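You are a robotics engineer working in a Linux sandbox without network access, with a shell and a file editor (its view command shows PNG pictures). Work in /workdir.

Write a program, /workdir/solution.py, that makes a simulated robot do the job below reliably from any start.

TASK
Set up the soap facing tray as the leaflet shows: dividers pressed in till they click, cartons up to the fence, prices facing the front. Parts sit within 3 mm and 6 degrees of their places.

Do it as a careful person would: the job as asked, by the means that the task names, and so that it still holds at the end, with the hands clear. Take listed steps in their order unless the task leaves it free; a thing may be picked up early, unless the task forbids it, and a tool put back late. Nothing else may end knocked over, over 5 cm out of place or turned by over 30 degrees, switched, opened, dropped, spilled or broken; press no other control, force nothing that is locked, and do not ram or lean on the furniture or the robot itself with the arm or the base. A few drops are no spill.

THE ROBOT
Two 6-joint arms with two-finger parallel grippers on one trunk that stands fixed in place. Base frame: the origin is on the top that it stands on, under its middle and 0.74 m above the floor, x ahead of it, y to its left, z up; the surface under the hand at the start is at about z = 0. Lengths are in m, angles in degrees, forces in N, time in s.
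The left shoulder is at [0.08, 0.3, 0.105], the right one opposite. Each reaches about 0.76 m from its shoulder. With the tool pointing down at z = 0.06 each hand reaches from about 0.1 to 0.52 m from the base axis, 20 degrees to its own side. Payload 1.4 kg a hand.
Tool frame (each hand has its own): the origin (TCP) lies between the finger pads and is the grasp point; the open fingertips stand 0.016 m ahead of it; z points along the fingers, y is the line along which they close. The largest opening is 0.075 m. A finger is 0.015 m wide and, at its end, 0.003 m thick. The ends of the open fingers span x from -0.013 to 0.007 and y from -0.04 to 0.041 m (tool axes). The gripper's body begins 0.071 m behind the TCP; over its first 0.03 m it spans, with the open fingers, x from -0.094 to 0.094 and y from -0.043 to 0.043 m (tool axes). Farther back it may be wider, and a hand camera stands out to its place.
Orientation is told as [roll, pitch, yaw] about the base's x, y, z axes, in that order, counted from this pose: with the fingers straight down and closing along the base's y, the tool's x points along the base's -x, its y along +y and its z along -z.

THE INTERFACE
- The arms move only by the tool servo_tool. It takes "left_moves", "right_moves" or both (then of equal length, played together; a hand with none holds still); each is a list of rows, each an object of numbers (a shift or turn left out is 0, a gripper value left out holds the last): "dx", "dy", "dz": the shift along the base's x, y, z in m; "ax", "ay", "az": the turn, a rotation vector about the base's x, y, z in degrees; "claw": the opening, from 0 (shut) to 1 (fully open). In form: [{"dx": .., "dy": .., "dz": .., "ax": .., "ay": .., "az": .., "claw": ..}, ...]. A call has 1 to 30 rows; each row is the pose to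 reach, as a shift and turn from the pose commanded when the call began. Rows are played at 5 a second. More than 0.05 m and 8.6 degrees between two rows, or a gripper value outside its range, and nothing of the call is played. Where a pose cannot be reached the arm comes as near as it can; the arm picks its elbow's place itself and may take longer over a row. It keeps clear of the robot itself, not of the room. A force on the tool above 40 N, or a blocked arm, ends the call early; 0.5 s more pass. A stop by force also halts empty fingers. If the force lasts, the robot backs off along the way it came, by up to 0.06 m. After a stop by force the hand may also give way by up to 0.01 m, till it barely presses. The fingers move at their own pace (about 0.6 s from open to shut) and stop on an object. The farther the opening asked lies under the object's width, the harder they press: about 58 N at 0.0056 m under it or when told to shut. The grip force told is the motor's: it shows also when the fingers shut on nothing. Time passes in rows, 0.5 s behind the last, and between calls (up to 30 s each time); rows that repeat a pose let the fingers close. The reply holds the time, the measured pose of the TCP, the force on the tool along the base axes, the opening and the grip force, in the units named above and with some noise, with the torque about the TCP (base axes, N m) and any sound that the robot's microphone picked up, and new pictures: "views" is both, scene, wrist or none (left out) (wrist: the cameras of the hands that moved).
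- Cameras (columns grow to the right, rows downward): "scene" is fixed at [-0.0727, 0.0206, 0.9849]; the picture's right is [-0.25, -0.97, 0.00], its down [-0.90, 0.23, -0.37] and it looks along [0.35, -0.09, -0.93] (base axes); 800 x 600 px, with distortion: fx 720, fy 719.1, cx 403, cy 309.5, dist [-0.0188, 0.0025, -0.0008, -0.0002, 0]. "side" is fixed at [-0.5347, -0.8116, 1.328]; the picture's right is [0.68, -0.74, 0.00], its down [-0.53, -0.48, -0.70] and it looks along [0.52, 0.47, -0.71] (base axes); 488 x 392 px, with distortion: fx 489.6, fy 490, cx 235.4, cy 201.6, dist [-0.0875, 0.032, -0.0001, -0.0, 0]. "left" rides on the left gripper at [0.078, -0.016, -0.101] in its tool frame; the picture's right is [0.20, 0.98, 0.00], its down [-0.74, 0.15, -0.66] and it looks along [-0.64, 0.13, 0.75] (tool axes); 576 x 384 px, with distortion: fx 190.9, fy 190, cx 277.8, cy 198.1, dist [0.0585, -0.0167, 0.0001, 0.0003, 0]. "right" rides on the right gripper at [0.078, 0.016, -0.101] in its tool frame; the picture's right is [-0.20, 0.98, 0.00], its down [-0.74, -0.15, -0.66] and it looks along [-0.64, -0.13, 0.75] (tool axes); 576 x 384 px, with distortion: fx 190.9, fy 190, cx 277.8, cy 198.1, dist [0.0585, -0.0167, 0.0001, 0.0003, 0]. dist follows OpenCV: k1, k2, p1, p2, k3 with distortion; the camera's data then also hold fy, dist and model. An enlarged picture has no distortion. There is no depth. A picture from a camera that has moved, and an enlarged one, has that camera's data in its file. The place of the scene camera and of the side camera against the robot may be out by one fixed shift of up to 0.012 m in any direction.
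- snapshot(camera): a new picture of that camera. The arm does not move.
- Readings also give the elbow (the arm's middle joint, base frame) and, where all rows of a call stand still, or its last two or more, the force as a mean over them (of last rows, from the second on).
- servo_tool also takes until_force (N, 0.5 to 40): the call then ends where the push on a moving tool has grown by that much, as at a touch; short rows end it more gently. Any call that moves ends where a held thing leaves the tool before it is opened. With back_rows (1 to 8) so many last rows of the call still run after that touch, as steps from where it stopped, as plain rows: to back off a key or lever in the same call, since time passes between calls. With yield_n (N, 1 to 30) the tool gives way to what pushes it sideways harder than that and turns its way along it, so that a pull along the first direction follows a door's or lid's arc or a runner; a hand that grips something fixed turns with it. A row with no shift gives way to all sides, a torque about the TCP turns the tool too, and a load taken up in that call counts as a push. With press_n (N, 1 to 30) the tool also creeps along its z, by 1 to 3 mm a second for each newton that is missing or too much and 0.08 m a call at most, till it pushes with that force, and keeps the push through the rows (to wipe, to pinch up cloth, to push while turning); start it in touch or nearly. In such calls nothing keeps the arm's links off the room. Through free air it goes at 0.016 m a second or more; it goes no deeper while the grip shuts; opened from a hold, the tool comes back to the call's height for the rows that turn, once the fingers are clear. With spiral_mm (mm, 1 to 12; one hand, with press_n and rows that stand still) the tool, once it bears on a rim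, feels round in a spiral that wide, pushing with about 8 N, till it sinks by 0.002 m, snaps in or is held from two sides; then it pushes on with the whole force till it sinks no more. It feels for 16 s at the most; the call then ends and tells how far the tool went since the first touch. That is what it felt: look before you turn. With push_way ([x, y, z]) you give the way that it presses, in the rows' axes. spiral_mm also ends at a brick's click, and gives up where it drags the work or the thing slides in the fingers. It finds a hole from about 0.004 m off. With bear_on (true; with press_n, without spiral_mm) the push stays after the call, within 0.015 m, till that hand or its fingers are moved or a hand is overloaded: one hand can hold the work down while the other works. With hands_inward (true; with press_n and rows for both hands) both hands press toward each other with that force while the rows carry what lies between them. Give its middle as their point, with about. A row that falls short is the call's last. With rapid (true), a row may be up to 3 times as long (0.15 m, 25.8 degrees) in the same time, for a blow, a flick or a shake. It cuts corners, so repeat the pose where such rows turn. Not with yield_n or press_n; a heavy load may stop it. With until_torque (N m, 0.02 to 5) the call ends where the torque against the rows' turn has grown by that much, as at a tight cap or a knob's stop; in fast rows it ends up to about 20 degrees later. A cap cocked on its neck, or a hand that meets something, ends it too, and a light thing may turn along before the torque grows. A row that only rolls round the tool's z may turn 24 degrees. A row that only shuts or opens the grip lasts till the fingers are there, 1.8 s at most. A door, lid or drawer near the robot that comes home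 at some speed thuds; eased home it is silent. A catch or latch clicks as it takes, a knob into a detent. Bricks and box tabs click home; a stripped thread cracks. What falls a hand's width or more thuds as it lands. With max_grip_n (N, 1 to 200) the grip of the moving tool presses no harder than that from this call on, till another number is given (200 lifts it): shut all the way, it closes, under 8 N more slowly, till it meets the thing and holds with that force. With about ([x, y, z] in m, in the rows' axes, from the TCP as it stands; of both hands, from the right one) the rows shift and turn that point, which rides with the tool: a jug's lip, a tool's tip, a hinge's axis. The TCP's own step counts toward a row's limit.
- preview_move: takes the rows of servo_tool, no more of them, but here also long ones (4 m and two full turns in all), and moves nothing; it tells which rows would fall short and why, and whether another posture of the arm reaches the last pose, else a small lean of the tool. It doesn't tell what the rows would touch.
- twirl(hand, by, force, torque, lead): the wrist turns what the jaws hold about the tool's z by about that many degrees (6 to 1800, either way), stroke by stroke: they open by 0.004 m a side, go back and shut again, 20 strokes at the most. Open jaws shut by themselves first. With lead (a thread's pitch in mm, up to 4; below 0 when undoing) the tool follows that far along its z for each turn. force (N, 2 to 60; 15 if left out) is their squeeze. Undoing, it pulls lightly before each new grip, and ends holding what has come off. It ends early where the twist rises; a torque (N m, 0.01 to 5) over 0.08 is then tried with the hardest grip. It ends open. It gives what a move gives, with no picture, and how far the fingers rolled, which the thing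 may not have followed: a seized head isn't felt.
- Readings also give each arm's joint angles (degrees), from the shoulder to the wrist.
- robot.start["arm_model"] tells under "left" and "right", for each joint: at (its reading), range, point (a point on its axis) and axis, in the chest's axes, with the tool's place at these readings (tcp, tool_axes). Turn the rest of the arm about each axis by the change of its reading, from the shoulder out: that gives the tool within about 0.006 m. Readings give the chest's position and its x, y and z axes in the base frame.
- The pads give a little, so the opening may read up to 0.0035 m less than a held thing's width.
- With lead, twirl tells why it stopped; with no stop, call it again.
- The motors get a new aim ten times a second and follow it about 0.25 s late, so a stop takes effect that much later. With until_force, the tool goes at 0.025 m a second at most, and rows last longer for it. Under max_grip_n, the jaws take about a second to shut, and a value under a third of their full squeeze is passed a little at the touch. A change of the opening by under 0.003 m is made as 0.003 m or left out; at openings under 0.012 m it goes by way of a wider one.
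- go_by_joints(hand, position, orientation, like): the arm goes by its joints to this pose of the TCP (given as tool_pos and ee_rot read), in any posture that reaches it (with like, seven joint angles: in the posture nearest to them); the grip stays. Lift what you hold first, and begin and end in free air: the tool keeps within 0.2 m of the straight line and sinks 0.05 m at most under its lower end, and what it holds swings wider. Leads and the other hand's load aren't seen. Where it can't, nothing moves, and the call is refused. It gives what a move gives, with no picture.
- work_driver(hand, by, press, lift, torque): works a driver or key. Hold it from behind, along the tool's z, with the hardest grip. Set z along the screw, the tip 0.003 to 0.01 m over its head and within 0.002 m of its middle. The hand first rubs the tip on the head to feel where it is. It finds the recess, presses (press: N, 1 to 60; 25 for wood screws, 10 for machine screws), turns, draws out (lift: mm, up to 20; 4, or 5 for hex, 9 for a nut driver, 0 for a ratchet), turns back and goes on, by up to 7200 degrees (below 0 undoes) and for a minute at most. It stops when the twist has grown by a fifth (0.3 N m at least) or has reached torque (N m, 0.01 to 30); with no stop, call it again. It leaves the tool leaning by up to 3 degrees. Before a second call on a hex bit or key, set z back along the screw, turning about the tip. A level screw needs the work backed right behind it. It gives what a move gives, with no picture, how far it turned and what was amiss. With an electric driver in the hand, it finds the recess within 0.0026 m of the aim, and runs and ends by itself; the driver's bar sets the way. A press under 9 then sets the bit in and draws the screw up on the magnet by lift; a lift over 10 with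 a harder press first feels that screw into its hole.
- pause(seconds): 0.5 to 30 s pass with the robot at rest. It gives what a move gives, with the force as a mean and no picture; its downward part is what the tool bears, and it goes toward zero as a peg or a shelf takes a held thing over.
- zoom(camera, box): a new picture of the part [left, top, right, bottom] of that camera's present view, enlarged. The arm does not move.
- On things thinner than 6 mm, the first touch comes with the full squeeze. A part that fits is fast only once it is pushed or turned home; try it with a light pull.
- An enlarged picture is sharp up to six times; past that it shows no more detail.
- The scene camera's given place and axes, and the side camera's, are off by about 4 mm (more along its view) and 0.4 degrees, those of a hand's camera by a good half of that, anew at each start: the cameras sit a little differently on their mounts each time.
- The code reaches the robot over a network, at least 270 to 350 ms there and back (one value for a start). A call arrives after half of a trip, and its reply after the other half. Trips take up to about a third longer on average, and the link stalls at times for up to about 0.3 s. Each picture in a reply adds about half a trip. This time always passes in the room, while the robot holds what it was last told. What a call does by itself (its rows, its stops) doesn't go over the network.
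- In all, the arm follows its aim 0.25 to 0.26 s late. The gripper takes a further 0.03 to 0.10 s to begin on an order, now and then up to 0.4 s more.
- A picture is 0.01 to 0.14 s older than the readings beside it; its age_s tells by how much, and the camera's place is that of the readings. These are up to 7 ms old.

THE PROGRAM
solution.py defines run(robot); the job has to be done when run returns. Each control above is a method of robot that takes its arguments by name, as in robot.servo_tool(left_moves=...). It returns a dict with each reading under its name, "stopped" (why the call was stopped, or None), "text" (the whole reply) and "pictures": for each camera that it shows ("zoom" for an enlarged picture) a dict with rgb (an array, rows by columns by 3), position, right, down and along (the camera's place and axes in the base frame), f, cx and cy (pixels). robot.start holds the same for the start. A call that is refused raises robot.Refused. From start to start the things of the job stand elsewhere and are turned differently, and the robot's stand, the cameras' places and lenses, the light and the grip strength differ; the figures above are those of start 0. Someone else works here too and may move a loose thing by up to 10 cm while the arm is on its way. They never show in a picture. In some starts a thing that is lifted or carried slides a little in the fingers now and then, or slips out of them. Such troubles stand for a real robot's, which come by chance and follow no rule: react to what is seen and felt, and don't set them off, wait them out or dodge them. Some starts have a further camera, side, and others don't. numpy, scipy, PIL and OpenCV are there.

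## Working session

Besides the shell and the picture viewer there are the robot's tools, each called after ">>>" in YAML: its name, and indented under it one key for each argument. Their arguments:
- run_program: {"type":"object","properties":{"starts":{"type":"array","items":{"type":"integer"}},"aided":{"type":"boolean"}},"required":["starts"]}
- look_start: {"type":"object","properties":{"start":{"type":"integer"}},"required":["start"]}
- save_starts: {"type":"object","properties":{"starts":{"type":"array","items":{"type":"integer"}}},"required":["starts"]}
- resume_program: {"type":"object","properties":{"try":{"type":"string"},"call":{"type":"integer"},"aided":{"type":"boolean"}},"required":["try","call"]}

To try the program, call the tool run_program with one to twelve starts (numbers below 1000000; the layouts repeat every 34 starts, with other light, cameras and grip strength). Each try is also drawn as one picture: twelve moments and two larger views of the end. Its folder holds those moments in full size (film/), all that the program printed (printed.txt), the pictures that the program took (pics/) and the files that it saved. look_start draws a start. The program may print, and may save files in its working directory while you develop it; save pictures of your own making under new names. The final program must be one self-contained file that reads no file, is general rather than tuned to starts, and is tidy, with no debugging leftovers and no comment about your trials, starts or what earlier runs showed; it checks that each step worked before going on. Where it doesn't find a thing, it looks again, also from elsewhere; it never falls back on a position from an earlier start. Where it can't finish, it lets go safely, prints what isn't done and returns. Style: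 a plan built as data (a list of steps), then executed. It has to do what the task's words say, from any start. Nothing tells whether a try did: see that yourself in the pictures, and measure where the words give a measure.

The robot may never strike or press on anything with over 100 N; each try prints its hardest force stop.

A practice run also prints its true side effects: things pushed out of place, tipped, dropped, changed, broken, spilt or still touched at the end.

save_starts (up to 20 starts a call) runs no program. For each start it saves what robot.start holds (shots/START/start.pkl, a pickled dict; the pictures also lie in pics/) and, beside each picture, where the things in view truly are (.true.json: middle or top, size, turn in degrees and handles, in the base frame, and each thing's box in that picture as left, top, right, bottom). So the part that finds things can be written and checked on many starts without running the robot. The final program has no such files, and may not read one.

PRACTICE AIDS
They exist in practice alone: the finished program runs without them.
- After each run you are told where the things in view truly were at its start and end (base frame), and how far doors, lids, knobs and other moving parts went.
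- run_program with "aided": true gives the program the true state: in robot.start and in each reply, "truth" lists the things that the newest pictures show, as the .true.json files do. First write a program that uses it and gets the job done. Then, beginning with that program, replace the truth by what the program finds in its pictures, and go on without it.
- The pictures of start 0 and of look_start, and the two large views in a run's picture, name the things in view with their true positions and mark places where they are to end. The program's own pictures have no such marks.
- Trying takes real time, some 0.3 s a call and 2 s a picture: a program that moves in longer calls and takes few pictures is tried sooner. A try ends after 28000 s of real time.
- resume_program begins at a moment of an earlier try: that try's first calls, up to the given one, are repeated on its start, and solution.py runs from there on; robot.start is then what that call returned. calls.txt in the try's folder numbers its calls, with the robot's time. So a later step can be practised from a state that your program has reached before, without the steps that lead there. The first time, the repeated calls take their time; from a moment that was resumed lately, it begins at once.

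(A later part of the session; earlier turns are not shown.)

```bash
cd /workdir; cat src/k_rig.py src/l_skill.py
```

```text
# ---------------------------------------------------------------- seeing and getting about

class Rig:
    """The two arms and the cameras, with what they know of the table."""

    GRIP_DOUBT = np.array([1.5 * MM, 0.6 * MM, 1.5 * MM, 1.2 * DEG, 2.5 * DEG, 1.2 * DEG])

    def __init__(self, robot):
        self.robot, self.world, self.clutter = robot, World(), Clutter()
        self.arms = [Arm(self.call, robot.start, side) for side in ("left", "right")]
        self.scene = Camera(self.call, "scene", robot.start["pictures"]["scene"], lambda view: self.eye.pose)
        self.eye = Thing("eye", self.scene.whole.given, FIXTURES[0].shape)

    def call(self, name, **arguments):
        reply = getattr(self.robot, name)(**arguments)
        logcall(name, arguments, reply)  #DBG
        for arm in self.arms:
            arm.read(reply)
        return reply

    @property
    def tray(self):
        return self.world.named("tray")[0]

    def other(self, arm):
        return self.arms[arm is self.arms[0]]

    def bodies(self):
        """The robot's own parts as things. Loads are brought to where their hands are."""
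        for arm in self.arms:
            if arm.load:
                arm.load.pose = arm.pose @ arm.grip
        return [thing for arm in self.arms for thing in arm.body()]

    # -- moving

    def mover(self, arm, opening=None):
        self.bodies()
        things = [t for t in self.world.things if t is not arm.load] + self.other(arm).body()
        return Mover(arm, things, max(arm.opening, opening or 0), arm.load, arm.grip)

    def swing(self, arm, q, opening=None):
        if np.abs(q - arm.q).max() > 1.5 * DEG or opening is not None:
            arm.follow(np.linspace(arm.q, q, 12), opening=opening)

    def rise(self, arm):
        """Takes the hand up to where it can travel."""
        q = self.mover(arm).raised(arm.q)
        if q is None:
            raise Trouble(f"the {arm.side} hand finds no way up")
        self.swing(arm, q)

    def travel(self, arm, q, opening=None):
        """Goes up and across to a high posture."""
        self.rise(arm)
        for posture in self.mover(arm, opening).way(arm.q, q):
            self.swing(arm, posture, opening)

    def come_over(self, arm, T, opening=None):
        """Travels to high above a pose."""
        q, margin = arm.joints(T)
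        q = self.mover(arm, opening).raised(q) if margin > 0 else None
        if q is None:
            raise Trouble(f"the {arm.side} hand cannot come over its goal")
        self.travel(arm, q, opening)

    def come_down(self, arm, T):
        q, margin = arm.joints(T)
        if margin < -DEG or not self.mover(arm).is_clear(arm.q, q, spare=4 * MM):
            raise Trouble(f"the {arm.side} hand has no free way down")
        self.swing(arm, q)

    def rest_posture(self, arm):
        foot = arm.chain.points[0] * (1, 1, 0)
        return arm.chain.solve(shift(*foot) @ turn(Z, 105 * DEG * arm.sign) @ frame(rot(-30 * DEG * Y) @ TOOL_DOWN, (0.25, 0, 0.25)))

    def park(self, arm):
        if not arm.parked:
            self.travel(arm, self.rest_posture(arm))
            arm.parked = True

    # -- the hand cameras

    def look(self, arm, targets, free=(), doubt=1.0, zoom=2.2):
        """Learns from a hand picture of the targets where the hand, its load and the free things are.

        Gives the fit, or None if the picture does not show them."""
        cover = arm.offset.expect(arm.q)
        self.bodies()
        held = [arm.load] if arm.load else []
        spots = corners_of(held + list(targets))
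        near = np.linalg.norm(spots - arm.pose[:3, 3], axis=1)
        spots = spots[near < near.min() + 0.11]
        view = arm.camera.close_up(np.vstack([spots + d for d in (-0.008, 0.008)]), zoom, anew=True)
        bodies, hand = self.bodies(), Thing("hand", arm.pose, hand_shape(arm.sign, round(arm.opening / MM)))
        things = self.world.things + [hand] + self.other(arm).body()
        marks = [t for t in self.world.things if t not in (*held, *free, self.other(arm).load) and t.name != "leaflet"
                 and view.inside(view.project(t.corners)[0]).mean() > 0.3]
        marks = sorted(marks, key=lambda t: (t not in targets, norm(t.place - hand.place)))[:5]
        freedoms = [flat_freedom([t], 1.2 * MM, 0.5 * TURN_DOUBT.get(t.kind, 0.05), 0.3 * MM) for t in marks if t.name != "tray"]
        freedoms += [Freedom([t], shift(*t.place), doubt * t.doubt) for t in free]
        freedoms += [Freedom(held, hand.pose, doubt * self.GRIP_DOUBT)] if held else []
        freedoms += [Freedom([view, hand] + held, shift(*hand.place), cover)]
        fit = Fit([view], things, marks + held + list(free), freedoms, tries=10)
        seen = all(fit.share(t) > 0.4 for t in held + list(free)) and (not targets or fit.share(*targets) > 0.4)
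        loglook(self, arm, view, things, fit, seen)  #DBG
        if not seen:
            fit.undo()
            return None
        for t in marks:
            t.pose = fit.before.get(t, t.pose)
        arm.offset.learn(hand.pose, fit.doubt(freedoms[-1]))
        if held:
            arm.grip = inv(hand.pose) @ arm.load.pose
        return fit

    def must_see(self, arm, targets, free=()):
        """Looks, and once more with wider doubts if it has to."""
        fit = self.look(arm, targets, free) or self.look(arm, targets, free, doubt=3.5, zoom=1.5)
        if not fit:
            raise Trouble(f"the {arm.side} camera does not show the {(arm.load or targets[0]).name} where it should be")
        return fit

    def fit_mount(self, arm, views):
        """Finds how the camera sits on the hand, from the outline of the open fingers."""
        fingers = Thing("fingers", shift(0, 0, 1), Shape([s for side in SIDES for s in finger_solids(side, arm.opening, 0)]))
        for view in views:
            view.pose = fingers.pose @ arm.given_mount
        fit = Fit(views, [fingers], [fingers], [Freedom(views, views[0].pose, [2 * MM] * 3 + [0.25 * DEG] * 3)], tries=10)
        trace('mount', arm.side, round(fit.share(fingers), 2), np.round(gap(arm.given_mount, inv(fingers.pose) @ views[0].pose) * 1000, 1))  #DBG
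        if fit.share(fingers) > 0.3:
            arm.mount = inv(fingers.pose) @ views[0].pose

    # -- the scene camera

    def level(self):
        """Finds the scene camera's height and tilt from the sizes that known things have in its pictures."""
        views = [view for _, _, view in self.scene.kept]
        things = [t for t in self.world.things if t.name != "leaflet"]
        freedoms = [flat_freedom([t], 0.004, 0.01) for t in things]
        tilt = Freedom(views + [self.eye], shift(*self.tray.place), (0, 0, 0.012, 0.5 * DEG, 0.5 * DEG, 0))
        for _ in range(2):
            Fit(views, self.world.things + self.bodies(), things, freedoms + [tilt], pitch=8, reach=5)
            trace('level', np.round(tilt.change * 1000, 1))  #DBG
            freedoms = [flat_freedom([t], 0.004, 0.01) for t in things]
            tilt = Freedom(views + [self.eye], shift(*self.tray.place), (0, 0, 0.006, 0.3 * DEG, 0.3 * DEG, 0))

    def begin(self):
        """Clears the view, finds the things, and lets each hand camera find its bearings on the tray."""
        tips = {}
        for arm in self.arms:
            arm.jump(arm.chain.solve(moved(arm.pose, (-0.04, 0, 0.09, 0, -25 * DEG, 0))))
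            tips[arm] = [arm.camera.close_up(apply(arm.pose, FINGERTIPS), anew=True)]
            self.swing(arm, self.rest_posture(arm))
            arm.parked = True
        self.clutter = Clutter(self.world.search(self.scene, self.scene.shot(), self.bodies()))
        self.level()
        for arm in self.arms:
            self.fit_mount(arm, tips[arm])
            for ahead, aside, height, lean, roll in ((-0.06, 0.03, 0.2, 25, 0), (-0.05, 0.07, 0.16, 20, 40), (-0.03, 0, 0.15, 25, -35)):
                place = self.tray.place + (ahead, aside * arm.sign, height)
                out = (place - arm.chain.points[0]) * (1, 1, 0)
                place -= unit(out) * max(0, norm(out) - 0.4)
                T = shift(*place) @ turn(Z, heading(out)) @ turn(Y, -lean * DEG) @ turn(Z, roll * DEG) @ frame(TOOL_DOWN)
                self.travel(arm, arm.joints(T)[0])
                self.look(arm, [self.tray], zoom=1.3)
            self.park(arm)


FINGERTIPS = np.array([[x, y, z] for x, z in ((6, 18), (-50, -32), (8, -32)) for y in (-52, 52)]) * MM

# ---------------------------------------------------------------- handling parts

# For each kind: the grip (N), the height over its seat at which it meets its guides (m), and the aim's tolerance (m).
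HANDLING = {"divider": (200, 0.0141, 0.0006), "fence": (40, 0.017, 0.0007), "ticket": (30, 0.0153, 0.0006),
            "sled": (35, 0.004, 0.0004), "carton": (20, 0.0, 0.001)}
PINCH = np.array([[x, y, z] for x, z in ((0, 14), (-12, -10), (12, -10)) for y in (-15, 15)]) * MM


def box_corners(shape):
    return np.array([[x, y, z] for x in (shape.lo[0], shape.hi[0]) for y in (shape.lo[1], shape.hi[1]) for z in (shape.lo[2], shape.hi[2])])


class Hands(Rig):
    """Takes parts, hands them over and puts them in."""

    def close_on(self, leg):
        arm, part = leg.arm, leg.part
        arm.set_fingers(0.0, max_grip_n=HANDLING[part.kind][0])
        trace('closed', arm.opening, leg.width)  #DBG
        if not leg.width - 0.0045 < arm.opening < leg.width + 0.003:
            arm.set_fingers(opened(leg.width, 0.006))
            raise Trouble(f"the {arm.side} fingers did not close on the {part.name}")
        off = gap(np.eye(4), inv(part.pose @ leg.tool) @ arm.pose)
        arm.load, arm.width, arm.grip = part, leg.width, inv(leg.tool @ moved(np.eye(4), off * (1, 0, 1, 0, 1, 0)))

    def let_go(self, arm):
        self.bodies()
        arm.load = None
        arm.set_fingers(opened(arm.width, Planner.RELEASE), max_grip_n=200)

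    def take(self, leg):
        """Picks a part up from where it rests."""
        arm, part = leg.arm, leg.part
        hover = max(leg.rise_in, leg.depth + 0.01)
        self.park(self.other(arm))
        self.come_over(arm, moved(part.pose @ leg.tool, Z * hover), opened(leg.width, leg.gap))
        self.must_see(arm, [part], [part])
        self.come_down(arm, moved(part.pose @ leg.tool, Z * hover))
        self.must_see(arm, [part], [part])
        tool = part.pose @ leg.tool
        arm.line(moved(tool, Z * (leg.depth + 0.004)))
        arm.trim(moved(tool, Z * (leg.depth + 0.004)), PINCH, np.tile((1, 1, 0.3), (len(PINCH), 1)), 0.0012)
        arm.line(tool, free=False)
        if np.abs(gap(arm.pose, tool)[:3]).max() > 0.0015:
            arm.nudge(tool, PINCH, np.ones_like(PINCH), free=False)
        trace('at grasp', np.round(gap(arm.pose, tool) * 1000, 1))  #DBG
        self.close_on(leg)
        arm.line(moved(arm.pose, Z * leg.rise_in), free=False)
        self.must_see(arm, [])

    def hand_over(self, giving, taking):
        """Passes the part from one hand to the other in the air."""
        giver, taker, part = giving.arm, taking.arm, giving.part
        self.travel(giver, giver.joints(giving.to @ inv(giver.grip))[0])
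        self.must_see(giver, [])
        self.travel(taker, taker.joints(part.pose @ taking.tool @ shift(0, 0, -0.05))[0], opened(taking.width, 0.007))
        for back in (taking.depth + 0.008, 0):
            self.look_across(taker, giver)
            taker.line(part.pose @ taking.tool @ shift(0, 0, -back))
            taker.trim(part.pose @ taking.tool @ shift(0, 0, -back), PINCH, np.ones_like(PINCH), 0.001)
        self.close_on(taking)
        giver.load = None
        giver.set_fingers(opened(giver.width, 0.006), max_grip_n=200)
        giver.line(giver.pose @ shift(0, 0, -0.05))
        self.must_see(taker, [])
        self.park(giver)

    def look_across(self, taker, giver):
        """Lets one hand's camera find the part that the other holds."""
        self.bodies()
        part, cover = giver.load, giver.offset.expect(giver.q)
        part.doubt = np.sqrt(np.diag(cover)) + (0.001, 0.001, 0.001, 0.01, 0.01, 0.01)
        giver.load = None
        try:
            self.must_see(taker, [part], [part])
            giver.offset.learn(part.pose @ inv(giver.grip), cover / 2)
            giver.grip = inv(giver.pose) @ part.pose
        finally:
            giver.load = part

    def aim_load(self, arm, pose, enough):
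        """Trims the hand until the lower corners of its load are over their places at this pose."""
        corners = box_corners(arm.load.shape)
        low = (corners @ pose[2, :3] < 0)[:, None]
        return arm.trim(pose @ inv(arm.grip), apply(arm.grip, corners), np.where(low, 1, 0.3) * (1, 1, 0.4), enough)

    def load_error(self, arm, pose):
        """How far the load's corners are from their places at a pose, in that pose's axes."""
        corners = box_corners(arm.load.shape)
        return apply(inv(pose) @ arm.pose @ arm.grip, corners) - corners

    def lower(self, arm, pose, free=False):
        """Takes the load down a short way, with as little stray sideways as the joints allow."""
        corners = box_corners(arm.load.shape)
        low = (corners @ pose[2, :3] < 0)[:, None]
        arm.nudge(pose @ inv(arm.grip), apply(arm.grip, corners), np.where(low, 1, 0.2) * (1, 1, 0.25), free=free)

    def press(self, arm):
        """Pushes straight down, harder and harder, until it clicks."""
        rest, text = arm.aim, ""
        for before, force in ((0, 14), (14, 24), (24, 33)):
            text = arm.play([rest + arm.yielding(-Z * f) for f in (*np.linspace(before, force, 5)[1:], force)])
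            trace('press', force, arm.force, np.round(arm.pose[:3, 3] * 1000, 1), 'click' in text.lower())  #DBG
            if "click" in text.lower():
                break
        arm.play(np.linspace(arm.aim, arm.q + arm.lead(np.zeros(6)), 4)[1:])
        arm.relax()
        return "click" in text.lower()

    def put_in(self, leg):
        """Brings the load down into its seat on the tray and lets go."""
        arm, part, goal = leg.arm, leg.part, leg.to
        _, entry, enough = HANDLING[part.kind]
        above = lambda height: moved(goal, Z * height + (self.tray.pose[:3, 1] * 0.003 if part.kind == "carton" else 0))
        self.park(self.other(arm))
        self.come_over(arm, above(leg.rise_out) @ inv(arm.grip))
        self.must_see(arm, [self.tray])
        self.come_down(arm, above(leg.rise_out + 0.004) @ inv(arm.grip))
        if part.kind == "carton":
            self.must_see(arm, [self.tray])
            self.aim_load(arm, above(leg.rise_out + 0.004), enough)
        arm.line(above(entry + 0.007) @ inv(arm.grip))
        for _ in range(3):
            self.must_see(arm, [self.tray])
            miss = np.abs(self.load_error(arm, above(entry + 0.004))[::2, :2]).max()
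            left = self.aim_load(arm, above(entry + 0.004), enough)
            trace('aim', round(miss * 1000, 1), round(left * 1000, 1))  #DBG
            if miss < 0.003:
                break
        if part.kind == "carton":
            arm.line(moved(goal, Z * 0.002) @ inv(arm.grip), free=False)
        else:
            self.lower(arm, above(entry - 0.005))
        trace('entered', np.round(gap(goal, arm.pose @ arm.grip) * 1000, 1))  #DBG
        arm.line(moved(goal, -Z * 0.002) @ inv(arm.grip), free=False)
        self.must_see(arm, [self.tray])
        trace('down', np.round(gap(goal, arm.pose @ arm.grip) * 1000, 1), arm.force)  #DBG
        if part.kind == "divider":
            self.press(arm)
        self.let_go(arm)
        part.doubt = np.array([1.5 * MM] * 3 + [1.5 * DEG] * 3)
        arm.line(moved(arm.pose, Z * (leg.depth + 0.012)), free=False)
        self.must_see(arm, [self.tray, part], [part])
        trace('RESULT', part.name, np.round(gap(goal, part.pose) * 1000, 1))  #DBG

    def put_down(self, leg):
        """Sets the load down on a free spot of the table."""
        arm, part = leg.arm, leg.part
        self.come_over(arm, moved(leg.to, Z * leg.rise_out) @ inv(arm.grip))
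        self.must_see(arm, [])
        self.come_down(arm, moved(leg.to, Z * leg.rise_out) @ inv(arm.grip))
        self.must_see(arm, [])
        arm.line(moved(leg.to, -Z * 0.003) @ inv(arm.grip), 0.005, free=False)
        self.let_go(arm)
        part.pose = moved(leg.to, (part.place - leg.to[:3, 3]) * (1, 1, 0))
        arm.line(moved(arm.pose, Z * (leg.depth + 0.012)), free=False)
        self.must_see(arm, [part], [part])
```

>>> run_program:
  starts: [0]
  aided: true

```text
start 0: the program crashed; ended at 178 s after 91 calls; force stops 0; side effects: ft divider2 is still touched; picture: runs/012_start0/film.png
truly, at the start (base frame, m): facing tray base middle [0.383, -0.022, 0.016], turned -91.0 degrees; pull sled middle [0.429, 0.36, 0.027], turned -77.0 degrees; pull sled middle [0.397, 0.243, 0.027], turned -88.0 degrees; pull sled middle [0.356, 0.18, 0.027], turned 91.0 degrees; front fence middle [0.5, -0.031, 0.023], turned -99.0 degrees; pink price ticket middle [0.212, 0.026, 0.005], turned -92.0 degrees; pink soap carton middle [0.244, -0.172, 0.036], turned -153.0 degrees; pink soap carton middle [0.528, -0.235, 0.036], turned -23.0 degrees; green price ticket middle [0.184, -0.068, 0.005], turned 47.0 degrees; green soap carton middle [0.398, -0.339, 0.036], turned -81.0 degrees; green soap carton middle [0.347, -0.214, 0.036], turned 16.0 degrees; yellow price ticket middle [0.173, 0.12, 0.005], turned 104.0 degrees; yellow soap carton middle [0.245, -0.304, 0.036], turned 74.0 degrees; yellow soap carton middle [0.443, -0.232, 0.036], turned -61.0 degrees; lane divider middle [0.223, 0.325, 0.033], turned -96.0 degrees; lane divider middle [0.219, 0.286, 0.033], turned -96.0 degrees
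truly, at the end (base frame, m): facing tray base middle [0.383, -0.022, 0.016], turned -91.0 degrees; pull sled middle [0.429, 0.36, 0.027], turned -77.0 degrees; pull sled middle [0.397, 0.243, 0.027], turned -88.0 degrees; pull sled middle [0.356, 0.18, 0.027], turned 91.0 degrees; front fence middle [0.5, -0.031, 0.023], turned -99.0 degrees; pink price ticket middle [0.212, 0.026, 0.005], turned -92.0 degrees; pink soap carton middle [0.244, -0.172, 0.036], turned -153.0 degrees; pink soap carton middle [0.528, -0.235, 0.036], turned -23.0 degrees; green price ticket middle [0.184, -0.068, 0.005], turned 47.0 degrees; green soap carton middle [0.398, -0.339, 0.036], turned -81.0 degrees; green soap carton middle [0.347, -0.214, 0.036], turned 16.0 degrees; yellow price ticket middle [0.173, 0.12, 0.005], turned 104.0 degrees; yellow soap carton middle [0.245, -0.304, 0.036], turned 74.0 degrees; yellow soap carton middle [0.443, -0.232, 0.036], turned -61.0 degrees; lane divider middle [0.223, 0.326, 0.033], turned -96.0 degrees; lane divider middle [0.219, 0.286, 0.033], turned -96.0 degrees
Traceback (most recent call last):
  File "solution.py", line 1931, in run
    H.put_in(legs[-1]); done.append(P.part)
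    ~~~~~~~~^^^^^^^^^^
  File "solution.py", line 1887, in put_in
    self.press(arm)
    ~~~~~~~~~~^^^^^
  File "solution.py", line 1850, in press
    text = arm.play([rest + arm.yielding(-Z * f) for f in (*np.linspace(before, force, 5)[1:], force)])
  File "solution.py", line 1139, in play
    raise Trouble(f"the {self.side} arm was stopped: {reply['stopped']}")
<run_path>.Trouble: the left arm was stopped: stopped in row 5 (left hand): the arm was blocked; the commanded pose is now the measured one
```

```bash
cd /workdir/runs/012_start0; cat trace.txt; tail -12 texts.txt | cut -c1-900; ls looks film
```

```text
[7] tray [1.52 1.26 0.34]
[8] tray [1.78 1.32]
[8] leaflet [0.82 0.5  0.31]
[8] leaflet [0.82 0.5  0.31]
[8] stand [1.45 1.45 0.73]
[9] stand [1.71 1.71]
[9] rack [1.11 0.22]
[10] rack [1.36]
[10] rail [1.1  0.37 0.24]
[11] rail [1.31]
[11] blue [('sled', 1.56), ('sled', 1.56), ('sled', 1.51), ('sled', 1.51)]
[12]     [('sled', 1.46, 0.9), ('sled', 1.46, 0.9), ('sled', 1.47, 0.93), ('sled', 1.47, 0.93)]
[12] blue [('sled', 1.56), ('sled', 1.56), ('sled', 1.46), ('sled', 1.46)]
[13]     [('sled', 1.46, 0.9), ('sled', 1.46, 0.9), ('sled', 1.41, 0.92), ('sled', 1.41, 0.91)]
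[13] blue [('sled', 1.46), ('sled', 1.46), ('sled', 1.09), ('sled', 1.0)]
[13]     [('sled', 1.41, 0.92), ('sled', 1.41, 0.91)]
[13] pink [('carton', 1.46), ('carton', 1.42), ('ticket', 1.25), ('ticket', 1.25)]
[15]     [('carton', 1.33, 0.79), ('carton', 1.41, 0.72), ('ticket', 1.25, 0.7), ('ticket', 1.25, 0.7)]
[15] pink [('carton', 1.46), ('ticket', 1.25), ('ticket', 1.25), ('carton', 0.74)]
[15]     [('carton', 1.33, 0.79), ('ticket', 1.25, 0.7), ('ticket', 1.25, 0.7)]
[15] pink [('ticket', 1.25), ('ticket', 1.25)]
[15]     [('ticket', 1.25, 0.7), ('ticket', 1.25, 0.7)]
[15] green [('carton', 1.5), ('carton', 1.49), ('ticket', 1.32), ('carton', 0.82)]
[16]     [('carton', 1.32, 0.8), ('carton', 1.34, 0.86), ('ticket', 1.27, 0.69)]
[16] green [('carton', 1.5), ('ticket', 1.32), ('carton', 0.82), ('ticket', 0.4)]
[16]     [('carton', 1.32, 0.8), ('ticket', 1.27, 0.69)]
[16] green [('ticket', 1.32), ('ticket', 0.4)]
[16]     [('ticket', 1.27, 0.69)]
[16] yellow [('ticket', 1.4), ('carton', 1.31), ('carton', 1.3), ('carton', 0.9)]
[18]     [('ticket', 1.28, 0.7), ('carton', 1.38, 0.68), ('carton', 1.34, 0.72)]
[18] yellow [('ticket', 1.4), ('carton', 1.3), ('carton', 0.9), ('carton', 0.67)]
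[18]     [('ticket', 1.28, 0.7), ('carton', 1.34, 0.72)]
[18] yellow [('ticket', 1.4), ('ticket', 1.4), ('ticket', 0.35)]
[18]     [('ticket', 1.28, 0.7), ('ticket', 1.28, 0.7)]
[18] level [ 0.   0.  -1.9  1.9 -7.7  0. ]
[18] level [ 0.   0.  -0.   0.2 -0.1  0. ]
[18] mount left 0.64 [ 0.2  2.3  2.8  0.8 -6.4 -1.6]
[21] look left OK tray:0.87/1096 rail:0.71/92 carton:0.65/85 fence:0.90/121 stand:0.99/141 hand [-8.5 -5.1  3.8 -0.5 -2.7 -2.1] part [ 0.3  0.3  0.1 -0.  -0.   0.1]
[23] look left OK tray:0.90/1353 sled:0.88/137 fence:0.84/102 stand:1.00/129 sled:0.79/108 hand [-1.9  1.2  1.5 -0.2  0.1 -0.2] part [ 0.2  0.9 -0.1 -0.  -0.  -1. ]
[25] look left OK tray:0.91/1068 rail:0.71/201 fence:0.90/169 carton:0.62/50 stand:0.99/187 hand [-0.1  0.3 -0.6 -0.1 -0.1  0.3] part [ 0.4  0.   0.2 -0.  -0.   0. ]
[27] mount right 0.57 [ 3.3 -0.6  0.7 -2.9 -9.4 -2.1]
[29] look right OK tray:0.90/1234 rail:0.80/121 fence:0.98/120 stand:0.98/130 carton:0.96/81 hand [-5.6 -4.4 -5.7 -2.2  2.3 -2. ] part [ 0.4 -0.1 -0.1  0.   0.   0.1]
[31] look right OK tray:0.91/1185 rail:0.53/232 ticket:0.70/137 fence:0.97/123 ticket:0.83/130 hand [-1.   1.2 -0.2 -0.1 -0.   0.2] part [-0.1  1.   0.1  0.  -0.  -0.1]
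[33] look right OK tray:0.90/1589 fence:0.95/108 stand:0.98/142 carton:1.00/66 carton:0.99/91 hand [-1.   1.   1.2  0.   0.2  0.4] part [ 0.1 -0.2 -0.1 -0.   0.   0.4]
[35] ===== divider (-105, 3.4, 33)
[37] look left OK divider:0.91/109 divider:0.92/113 rack:0.82/800 ticket:0.84/298 divider:1.00/53 divider:0.91/109 hand [-1.2 -1.7  2.9 -0.6  0.4  0.1] part [-0.6 -0.1 -0.1 -0.4  0.4 -0. ]
[39] look left OK divider:0.87/103 divider:0.88/113 rack:0.67/746 ticket:0.73/248 divider:1.00/37 divider:0.88/106 hand [-0.3 -0.2 -0.1 -0.1 -0.1 -0. ] part [ 0.2  0.1 -0.1 -0.1 -0.1  0. ]
[41] at grasp [ 0.3  0.8 -0.3 -0.4 -4.1 -0.2]
[42] closed 0.0031 0.004
[44] look left OK divider:0.84/108 divider:0.90/111 rack:0.78/663 ticket:0.73/191 divider:1.00/49 divider:0.75/83 hand [ 0.5  0.4 -0.1  0.1 -0.1  0.1] grip [-1.2 -0.2  0.4  1.   0.3  0.1]
[47] look left OK tray:0.88/1470 sled:0.91/208 sled:0.83/181 fence:0.84/183 stand:0.99/209 divider:0.81/64 hand [ 0.8  1.2  0.9 -0.2  0.   0.3] grip [ 0.1 -0.   0.9  0.5 -1.8  0.1]
[50] look left OK tray:0.87/1751 sled:0.88/47 fence:0.80/156 stand:0.98/235 divider:0.67/74 hand [ 0.2  0.3 -0.2  0.  -0.2  0. ] grip [ 0.4  0.2 -0.4 -0.2  0.5 -0.5]
[51] aim 1.2 0.5
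[52] entered [ 1.4 -0.3  8.8 12.1 18.7 -1. ]
[54] look left OK tray:0.83/1726 fence:0.79/144 stand:0.98/228 divider:0.94/54 hand [ 0.7  0.5  0.  -0.1 -0.   0.1] grip [-0.  -0.1  0.3 -0.1  1.4  0.1]
[54] down [-0.9 -0.2  0.1  0.6 26.7 -4.5] [ 5.5 -1.4  2.7]
[55] press 14 [ 4.6 -2.1 14.2] [381.6  85.6  47.3] False
[56] press 24 [-0.2 -1.2 22.6] [381.   87.1  45.3] False
[57] press 33 [ 0.8  0.4 29.1] [378.6  87.7  40.2] False
[62] look left OK tray:0.84/1871 fence:0.74/183 stand:0.98/256 divider:0.97/85 hand [-0.5 -0.6 -0.3  0.   0.  -0. ] part [ 0.2 -0.3 -0.1 -0.5 -1.2 -0.2]
[62] RESULT divider [ -0.6  -0.   -1.  -10.7  -2.8  -2. ]
[62] ===== divider (-35, 3.4, 33)
[65] look left OK divider:0.85/118 divider:0.81/121 rack:0.72/885 sled:0.80/107 divider:0.89/115 hand [-0.  -1.   1.  -0.1  0.3 -0.1] part [-0.2  0.3 -0.1 -0.3  0.2  0.1]
[67] look left OK divider:0.90/116 rack:0.72/903 divider:0.81/116 sled:0.77/71 divider:0.86/114 hand [ 0.1 -0.2  0.1  0.   0.2  0. ] part [-0.1 -0.3 -0.2 -0.3  0.5 -0. ]
[69] at grasp [-0.3 -0.3 -0.3 -0.9 -2.3 -0.6]
[70] closed 0.0031 0.004
[72] look left OK divider:0.87/106 rack:0.79/814 divider:0.84/108 sled:0.71/96 sled:0.00/0 divider:0.73/121 hand [ 0.3 -0.   0.3 -0.   0.   0.1] grip [ 0.2 -0.2  0.2  1.   0.2 -0.2]
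[75] look left OK tray:0.86/1062 divider:0.97/104 fence:0.91/158 stand:0.97/159 sled:0.89/54 divider:0.81/111 hand [ 1.   1.3 -0.1  0.1  0.   0.1] grip [ 0.5  0.1 -0.4  0.4 -1.5  0. ]
[78] look left OK tray:0.80/1484 divider:0.90/105 fence:0.75/127 stand:0.99/169 sled:0.80/67 divider:0.65/124 hand [ 0.7 -0.5 -0.5 -0.1  0.   0. ] grip [ 0.4 -0.1  0.1  0.  -0.5  0.2]
[85] aim 1.9 1.2
[86] entered [ -1.5   0.6  13.3   8.5 -12.1   2.5]
[88] look left OK tray:0.80/1454 divider:0.91/102 fence:0.81/130 stand:0.99/163 sled:0.79/93 divider:0.67/124 hand [ 0.2 -0.6  1.  -0.1 -0.2 -0.1] grip [ 0.5  0.1  0.1  0.1 -0.6 -0.1]
[88] down [ -2.    1.4  12.9  -2.3 -29.1  -2.3] [ 3.6 -4.2  9.8]
[89] press 14 [ 2.7 -2.3 21.3] [405.2  17.   60.2] False
[90] press 24 [-3.3  1.8 26.3] [403.3  18.1  53.8] False
[91] STOPPED stopped in row 5 (left hand): the arm was blocked; the commanded pose is now the measured one
80 servo_tool {'left_moves': 2} time_s: 161.7 | left_tool_pos: [0.4139, 0.0182, 0.0657] | left_ee_rot: [2.7, -6.6, 1.2] | left_contact_force: [-2.9, 1.9, -1.3] | left_torque: [0.04, -0.01, -0.01] | left_gripper_width: 0.0031 | left_grip_force: 57.4 | left_joint angles: [37.3, 50.0, 0.0, 45.9, 80.6, 96.2, 38.5] | left_elbow: [0.2368, 0.165, 0.2751] | right_tool_pos: [-0.0063, -0.5398, 0.2517] | right_ee_rot: [-0.2, -30.0, -105.3] | right_contact_force: [-0.7, -0.4, 0.4] | right_torque: [-0.06, 0.02, -0.02] | right_gripper_width: 0.075 | right_grip_force: 0.1 | right_joint angles: [-105.3, -16.2, 0.0, 90.7, 75.4, 90.2, 0.0] | right_elbow: [0.074, -0.248, 0.3591] | left joints allow a turn about the tool's z of: [160.0, -80.0] | chest position: [-0.0, -0.0001, 0.1051] | chest axes: [[1.0, 0.0, 0.0], [0.0, 1.0, 0.0], [0.0, 0.0, 1.0]]
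81 servo_tool {'left_moves': 2} time_s: 162.8 | left_tool_pos: [0.4139, 0.0184, 0.0658] | left_ee_rot: [2.7, -6.7, 1.2] | left_contact_force: [4.0, -3.4, -0.2] | left_torque: [0.0, 0.05, -0.01] | left_gripper_width: 0.0031 | left_grip_force: 58.2 | left_joint angles: [37.3, 49.8, 0.0, 46.1, 80.5, 96.3, 38.5] | left_elbow: [0.2361, 0.165, 0.275] | right_tool_pos: [-0.0063, -0.5398, 0.2516] | right_ee_rot: [-0.2, -30.0, -105.3] | right_contact_force: [1.0, -0.2, 1.0] | right_torque: [-0.03, -0.05, -0.02] | right_gripper_width: 0.075 | right_grip_force: 0.1 | right_joint angles: [-105.3, -16.2, 0.0, 90.7, 75.4, 90.2, 0.0] | right_elbow: [0.074, -0.248, 0.3591] | left joints allow a turn about the tool's z of: [160.0, -80.0] | chest position: [-0.0, -0.0001, 0.1051] | chest axes: [[1.0, 0.0, 0.0], [0.0, 1.0, 0.0], [0.0, 0.0, 1.0]]
82 servo_tool {'left_moves': 2} time_s: 164.1 | left_tool_pos: [0.4135, 0.0183, 0.0658] | left_ee_rot: [2.7, -6.7, 1.1] | left_contact_force: [5.9, -4.0, 1.9] | left_torque: [-0.01, 0.05, -0.07] | left_gripper_width: 0.0031 | left_grip_force: 57.9 | left_joint angles: [37.4, 49.8, 0.0, 46.2, 80.5, 96.3, 38.5] | left_elbow: [0.236, 0.1648, 0.276] | right_tool_pos: [-0.0063, -0.5398, 0.2516] | right_ee_rot: [-0.2, -30.0, -105.3] | right_contact_force: [0.2, -0.9, 0.2] | right_torque: [-0.02, -0.01, -0.05] | right_gripper_width: 0.075 | right_grip_force: 0.1 | right_joint angles: [-105.3, -16.2, 0.0, 90.7, 75.4, 90.2, 0.0] | right_elbow: [0.074, -0.248, 0.3591] | left joints allow a turn about the tool's z of: [160.0, -80.0] | chest position: [-0.0, -0.0001, 0.1051] | chest axes: [[1.0, 0.0, 0.0], [0.0, 1.0, 0.0], [0.0, 0.0, 1.0]]
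83 servo_tool {'left_moves': 2} time_s: 165.4 | left_tool_pos: [0.415, 0.0176, 0.0648] | left_ee_rot: [2.3, -7.1, 0.9] | left_contact_force: [1.8, -2.6, 0.2] | left_torque: [-0.03, -0.01, -0.01] | left_gripper_width: 0.0031 | left_grip_force: 58.2 | left_joint angles: [37.4, 49.3, 0.0, 47.1, 79.4, 96.2, 38.2] | left_elbow: [0.235, 0.166, 0.2771] | right_tool_pos: [-0.0063, -0.5398, 0.2516] | right_ee_rot: [-0.2, -30.0, -105.3] | right_contact_force: [-0.1, -1.5, -0.1] | right_torque: [-0.06, 0.0, -0.05] | right_gripper_width: 0.075 | right_grip_force: 0.1 | right_joint angles: [-105.3, -16.2, 0.0, 90.7, 75.4, 90.2, 0.0] | right_elbow: [0.074, -0.248, 0.3591] | left joints allow a turn about the tool's z of: [160.0, -80.0] | chest position: [-0.0, -0.0001, 0.1051] | chest axes: [[1.0, 0.0, 0.0], [0.0, 1.0, 0.0], [0.0, 0.0, 1.0]]
84 servo_tool {'left_moves': 2} time_s: 166.6 | left_tool_pos: [0.4136, 0.0187, 0.0652] | left_ee_rot: [2.5, -7.0, 0.9] | left_contact_force: [7.1, -4.7, 1.4] | left_torque: [-0.04, 0.02, -0.01] | left_gripper_width: 0.0031 | left_grip_force: 57.9 | left_joint angles: [37.4, 49.1, 0.0, 47.6, 79.4, 96.3, 38.2] | left_elbow: [0.2341, 0.167, 0.278] | right_tool_pos: [-0.0063, -0.5398, 0.2516] | right_ee_rot: [-0.2, -30.0, -105.3] | right_contact_force: [-1.5, -1.0, 0.4] | right_torque: [-0.03, -0.02, -0.04] | right_gripper_width: 0.075 | right_grip_force: 0.0 | right_joint angles: [-105.3, -16.2, 0.0, 90.7, 75.4, 90.2, 0.0] | right_elbow: [0.074, -0.248, 0.3591] | left joints allow a turn about the tool's z of: [160.0, -80.0] | chest position: [-0.0, -0.0001, 0.1051] | chest axes: [[1.0, 0.0, 0.0], [0.0, 1.0, 0.0], [0.0, 0.0, 1.0]]
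85 servo_tool {'left_moves': 2} time_s: 167.8 | left_tool_pos: [0.4134, 0.0192, 0.0648] | left_ee_rot: [2.5, -7.0, 1.3] | left_contact_force: [6.3, -4.2, 1.0] | left_torque: [-0.02, 0.04, -0.03] | left_gripper_width: 0.0031 | left_grip_force: 58.2 | left_joint angles: [37.3, 48.9, 0.0, 48.0, 79.2, 96.3, 38.6] | left_elbow: [0.234, 0.1671, 0.2789] | right_tool_pos: [-0.0063, -0.5398, 0.2516] | right_ee_rot: [-0.2, -30.0, -105.3] | right_contact_force: [-0.8, -0.8, 1.2] | right_torque: [-0.03, 0.01, -0.02] | right_gripper_width: 0.075 | right_grip_force: 0.1 | right_joint angles: [-105.3, -16.2, 0.0, 90.7, 75.4, 90.2, 0.0] | right_elbow: [0.074, -0.248, 0.3591] | left joints allow a turn about the tool's z of: [160.0, -80.0] | chest position: [-0.0, -0.0001, 0.1051] | chest axes: [[1.0, 0.0, 0.0], [0.0, 1.0, 0.0], [0.0, 0.0, 1.0]]
86 servo_tool {'left_moves': 5} time_s: 169.6 | left_tool_pos: [0.4133, 0.019, 0.0622] | left_ee_rot: [2.7, -6.8, 1.1] | left_contact_force: [-3.8, 2.2, 0.9] | left_torque: [-0.02, -0.09, 0.06] | left_gripper_width: 0.0031 | left_grip_force: 57.8 | left_joint angles: [37.3, 49.2, 0.0, 48.1, 79.1, 96.3, 38.4] | left_elbow: [0.2351, 0.167, 0.2781] | right_tool_pos: [-0.0063, -0.5397, 0.2516] | right_ee_rot: [-0.2, -30.0, -105.3] | right_contact_force: [0.4, 0.2, 0.0] | right_torque: [-0.06, 0.0, -0.03] | right_gripper_width: 0.075 | right_grip_force: 0.1 | right_joint angles: [-105.3, -16.2, 0.0, 90.7, 75.4, 90.2, 0.0] | right_elbow: [0.074, -0.248, 0.3591] | left joints allow a turn about the tool's z of: [160.0, -80.0] | chest position: [-0.0, -0.0001, 0.1051] | chest axes: [[1.0, 0.0, 0.0], [0.0, 1.0, 0.0], [0.0, 0.0, 1.0]]
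87 servo_tool {'left_moves': 5} time_s: 171.4 | left_tool_pos: [0.4137, 0.0203, 0.0615] | left_ee_rot: [2.2, -7.0, 1.0] | left_contact_force: [3.6, -4.2, 9.8] | left_torque: [0.16, -0.2, 0.01] | left_gripper_width: 0.0031 | left_grip_force: 58.3 | left_joint angles: [37.2, 48.2, 0.0, 49.9, 77.7, 96.0, 38.1] | left_elbow: [0.233, 0.1689, 0.281] | right_tool_pos: [-0.0063, -0.5397, 0.2516] | right_ee_rot: [-0.2, -30.0, -105.3] | right_contact_force: [0.5, -0.4, 1.2] | right_torque: [-0.05, 0.01, -0.01] | right_gripper_width: 0.075 | right_grip_force: 0.1 | right_joint angles: [-105.3, -16.2, 0.0, 90.7, 75.4, 90.2, 0.0] | right_elbow: [0.074, -0.248, 0.3591] | left joints allow a turn about the tool's z of: [160.0, -80.0] | chest position: [-0.0, -0.0001, 0.1051] | chest axes: [[1.0, 0.0, 0.0001], [0.0, 1.0, 0.0], [-0.0001, 0.0, 1.0]]
88 zoom {'camera': 'left', 'box': [83, 0, 505, 281]} 1.40 times; it has an f, cx and cy of its own
89 servo_tool {'left_moves': 5} time_s: 173.9 | left_tool_pos: [0.4131, 0.0208, 0.06] | left_ee_rot: [2.4, -6.8, 0.8] | left_contact_force: [2.7, -2.3, 21.3] | left_torque: [0.09, -0.46, 0.04] | left_gripper_width: 0.0031 | left_grip_force: 57.5 | left_joint angles: [37.1, 48.2, 0.0, 50.3, 77.5, 96.1, 37.9] | left_elbow: [0.233, 0.1689, 0.281] | right_tool_pos: [-0.0063, -0.5397, 0.2516] | right_ee_rot: [-0.2, -30.0, -105.3] | right_contact_force: [-0.2, -1.2, 0.8] | right_torque: [-0.04, 0.01, -0.02] | right_gripper_width: 0.075 | right_grip_force: 0.0 | right_joint angles: [-105.3, -16.2, 0.0, 90.7, 75.4, 90.2, 0.0] | right_elbow: [0.074, -0.248, 0.3591] | left joints allow a turn about the tool's z of: [160.0, -80.0] | chest position: [-0.0, -0.0001, 0.1051] | chest axes: [[1.0, 0.0, 0.0003], [0.0, 1.0, 0.0], [-0.0003, 0.0, 1.0]]
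90 servo_tool {'left_moves': 5} time_s: 175.8 | left_tool_pos: [0.4112, 0.0219, 0.0538] | left_ee_rot: [3.1, -6.0, 0.7] | left_contact_force: [-3.3, 1.8, 26.3] | left_torque: [-0.01, -0.68, -0.02] | left_gripper_width: 0.0031 | left_grip_force: 58.3 | left_joint angles: [37.2, 49.0, 0.0, 50.4, 77.8, 96.1, 37.9] | left_elbow: [0.2352, 0.1669, 0.2781] | right_tool_pos: [-0.0063, -0.5397, 0.2516] | right_ee_rot: [-0.2, -30.0, -105.3] | right_contact_force: [0.3, -0.8, 0.7] | right_torque: [-0.03, 0.01, -0.05] | right_gripper_width: 0.075 | right_grip_force: 0.1 | right_joint angles: [-105.3, -16.2, 0.0, 90.7, 75.4, 90.2, 0.0] | right_elbow: [0.074, -0.248, 0.3591] | left joints allow a turn about the tool's z of: [160.0, -80.0] | chest position: [-0.0, -0.0001, 0.1051] | chest axes: [[1.0, 0.0, 0.0004], [0.0, 1.0, 0.0], [-0.0004, 0.0, 1.0]]
91 servo_tool {'left_moves': 5} time_s: 177.6 | left_tool_pos: [0.4132, 0.0201, 0.0618] | left_ee_rot: [2.3, -7.0, 0.7] | left_contact_force: [1.3, -1.5, 3.1] | left_torque: [0.04, -0.05, -0.05] | left_gripper_width: 0.0031 | left_grip_force: 57.9 | left_joint angles: [37.2, 48.2, 0.0, 50.0, 77.7, 96.1, 37.9] | left_elbow: [0.233, 0.1691, 0.2811] | right_tool_pos: [-0.0062, -0.5398, 0.2516] | right_ee_rot: [-0.2, -30.0, -105.3] | right_contact_force: [-0.3, -0.1, 0.4] | right_torque: [0.01, 0.02, 0.01] | right_gripper_width: 0.075 | right_grip_force: 0.0 | right_joint angles: [-105.3, -16.2, 0.0, 90.7, 75.4, 90.2, 0.1] | right_elbow: [0.074, -0.248, 0.3591] | left joints allow a turn about the tool's z of: [160.0, -80.0] | chest position: [-0.0, -0.0001, 0.1051] | chest axes: [[1.0, 0.0, 0.0], [0.0, 1.0, 0.0], [0.0, 0.0, 1.0]] | stops so far: 1 | stopped in row 5 (left hand): the arm was
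film:
00_0s.png
01_13s.png
02_26s.png
03_43s.png
04_60s.png
05_76s.png
06_98s.png
07_110s.png
08_122s.png
09_139s.png
10_164s.png
11_178s.png

looks:
0021.png
0023.png
0025.png
0029.png
0031.png
0033.png
0037.png
0039.png
0044.png
0047.png
0050.png
0054.png
0062.png
0065.png
0067.png
0072.png
0075.png
0078.png
0088.png
```

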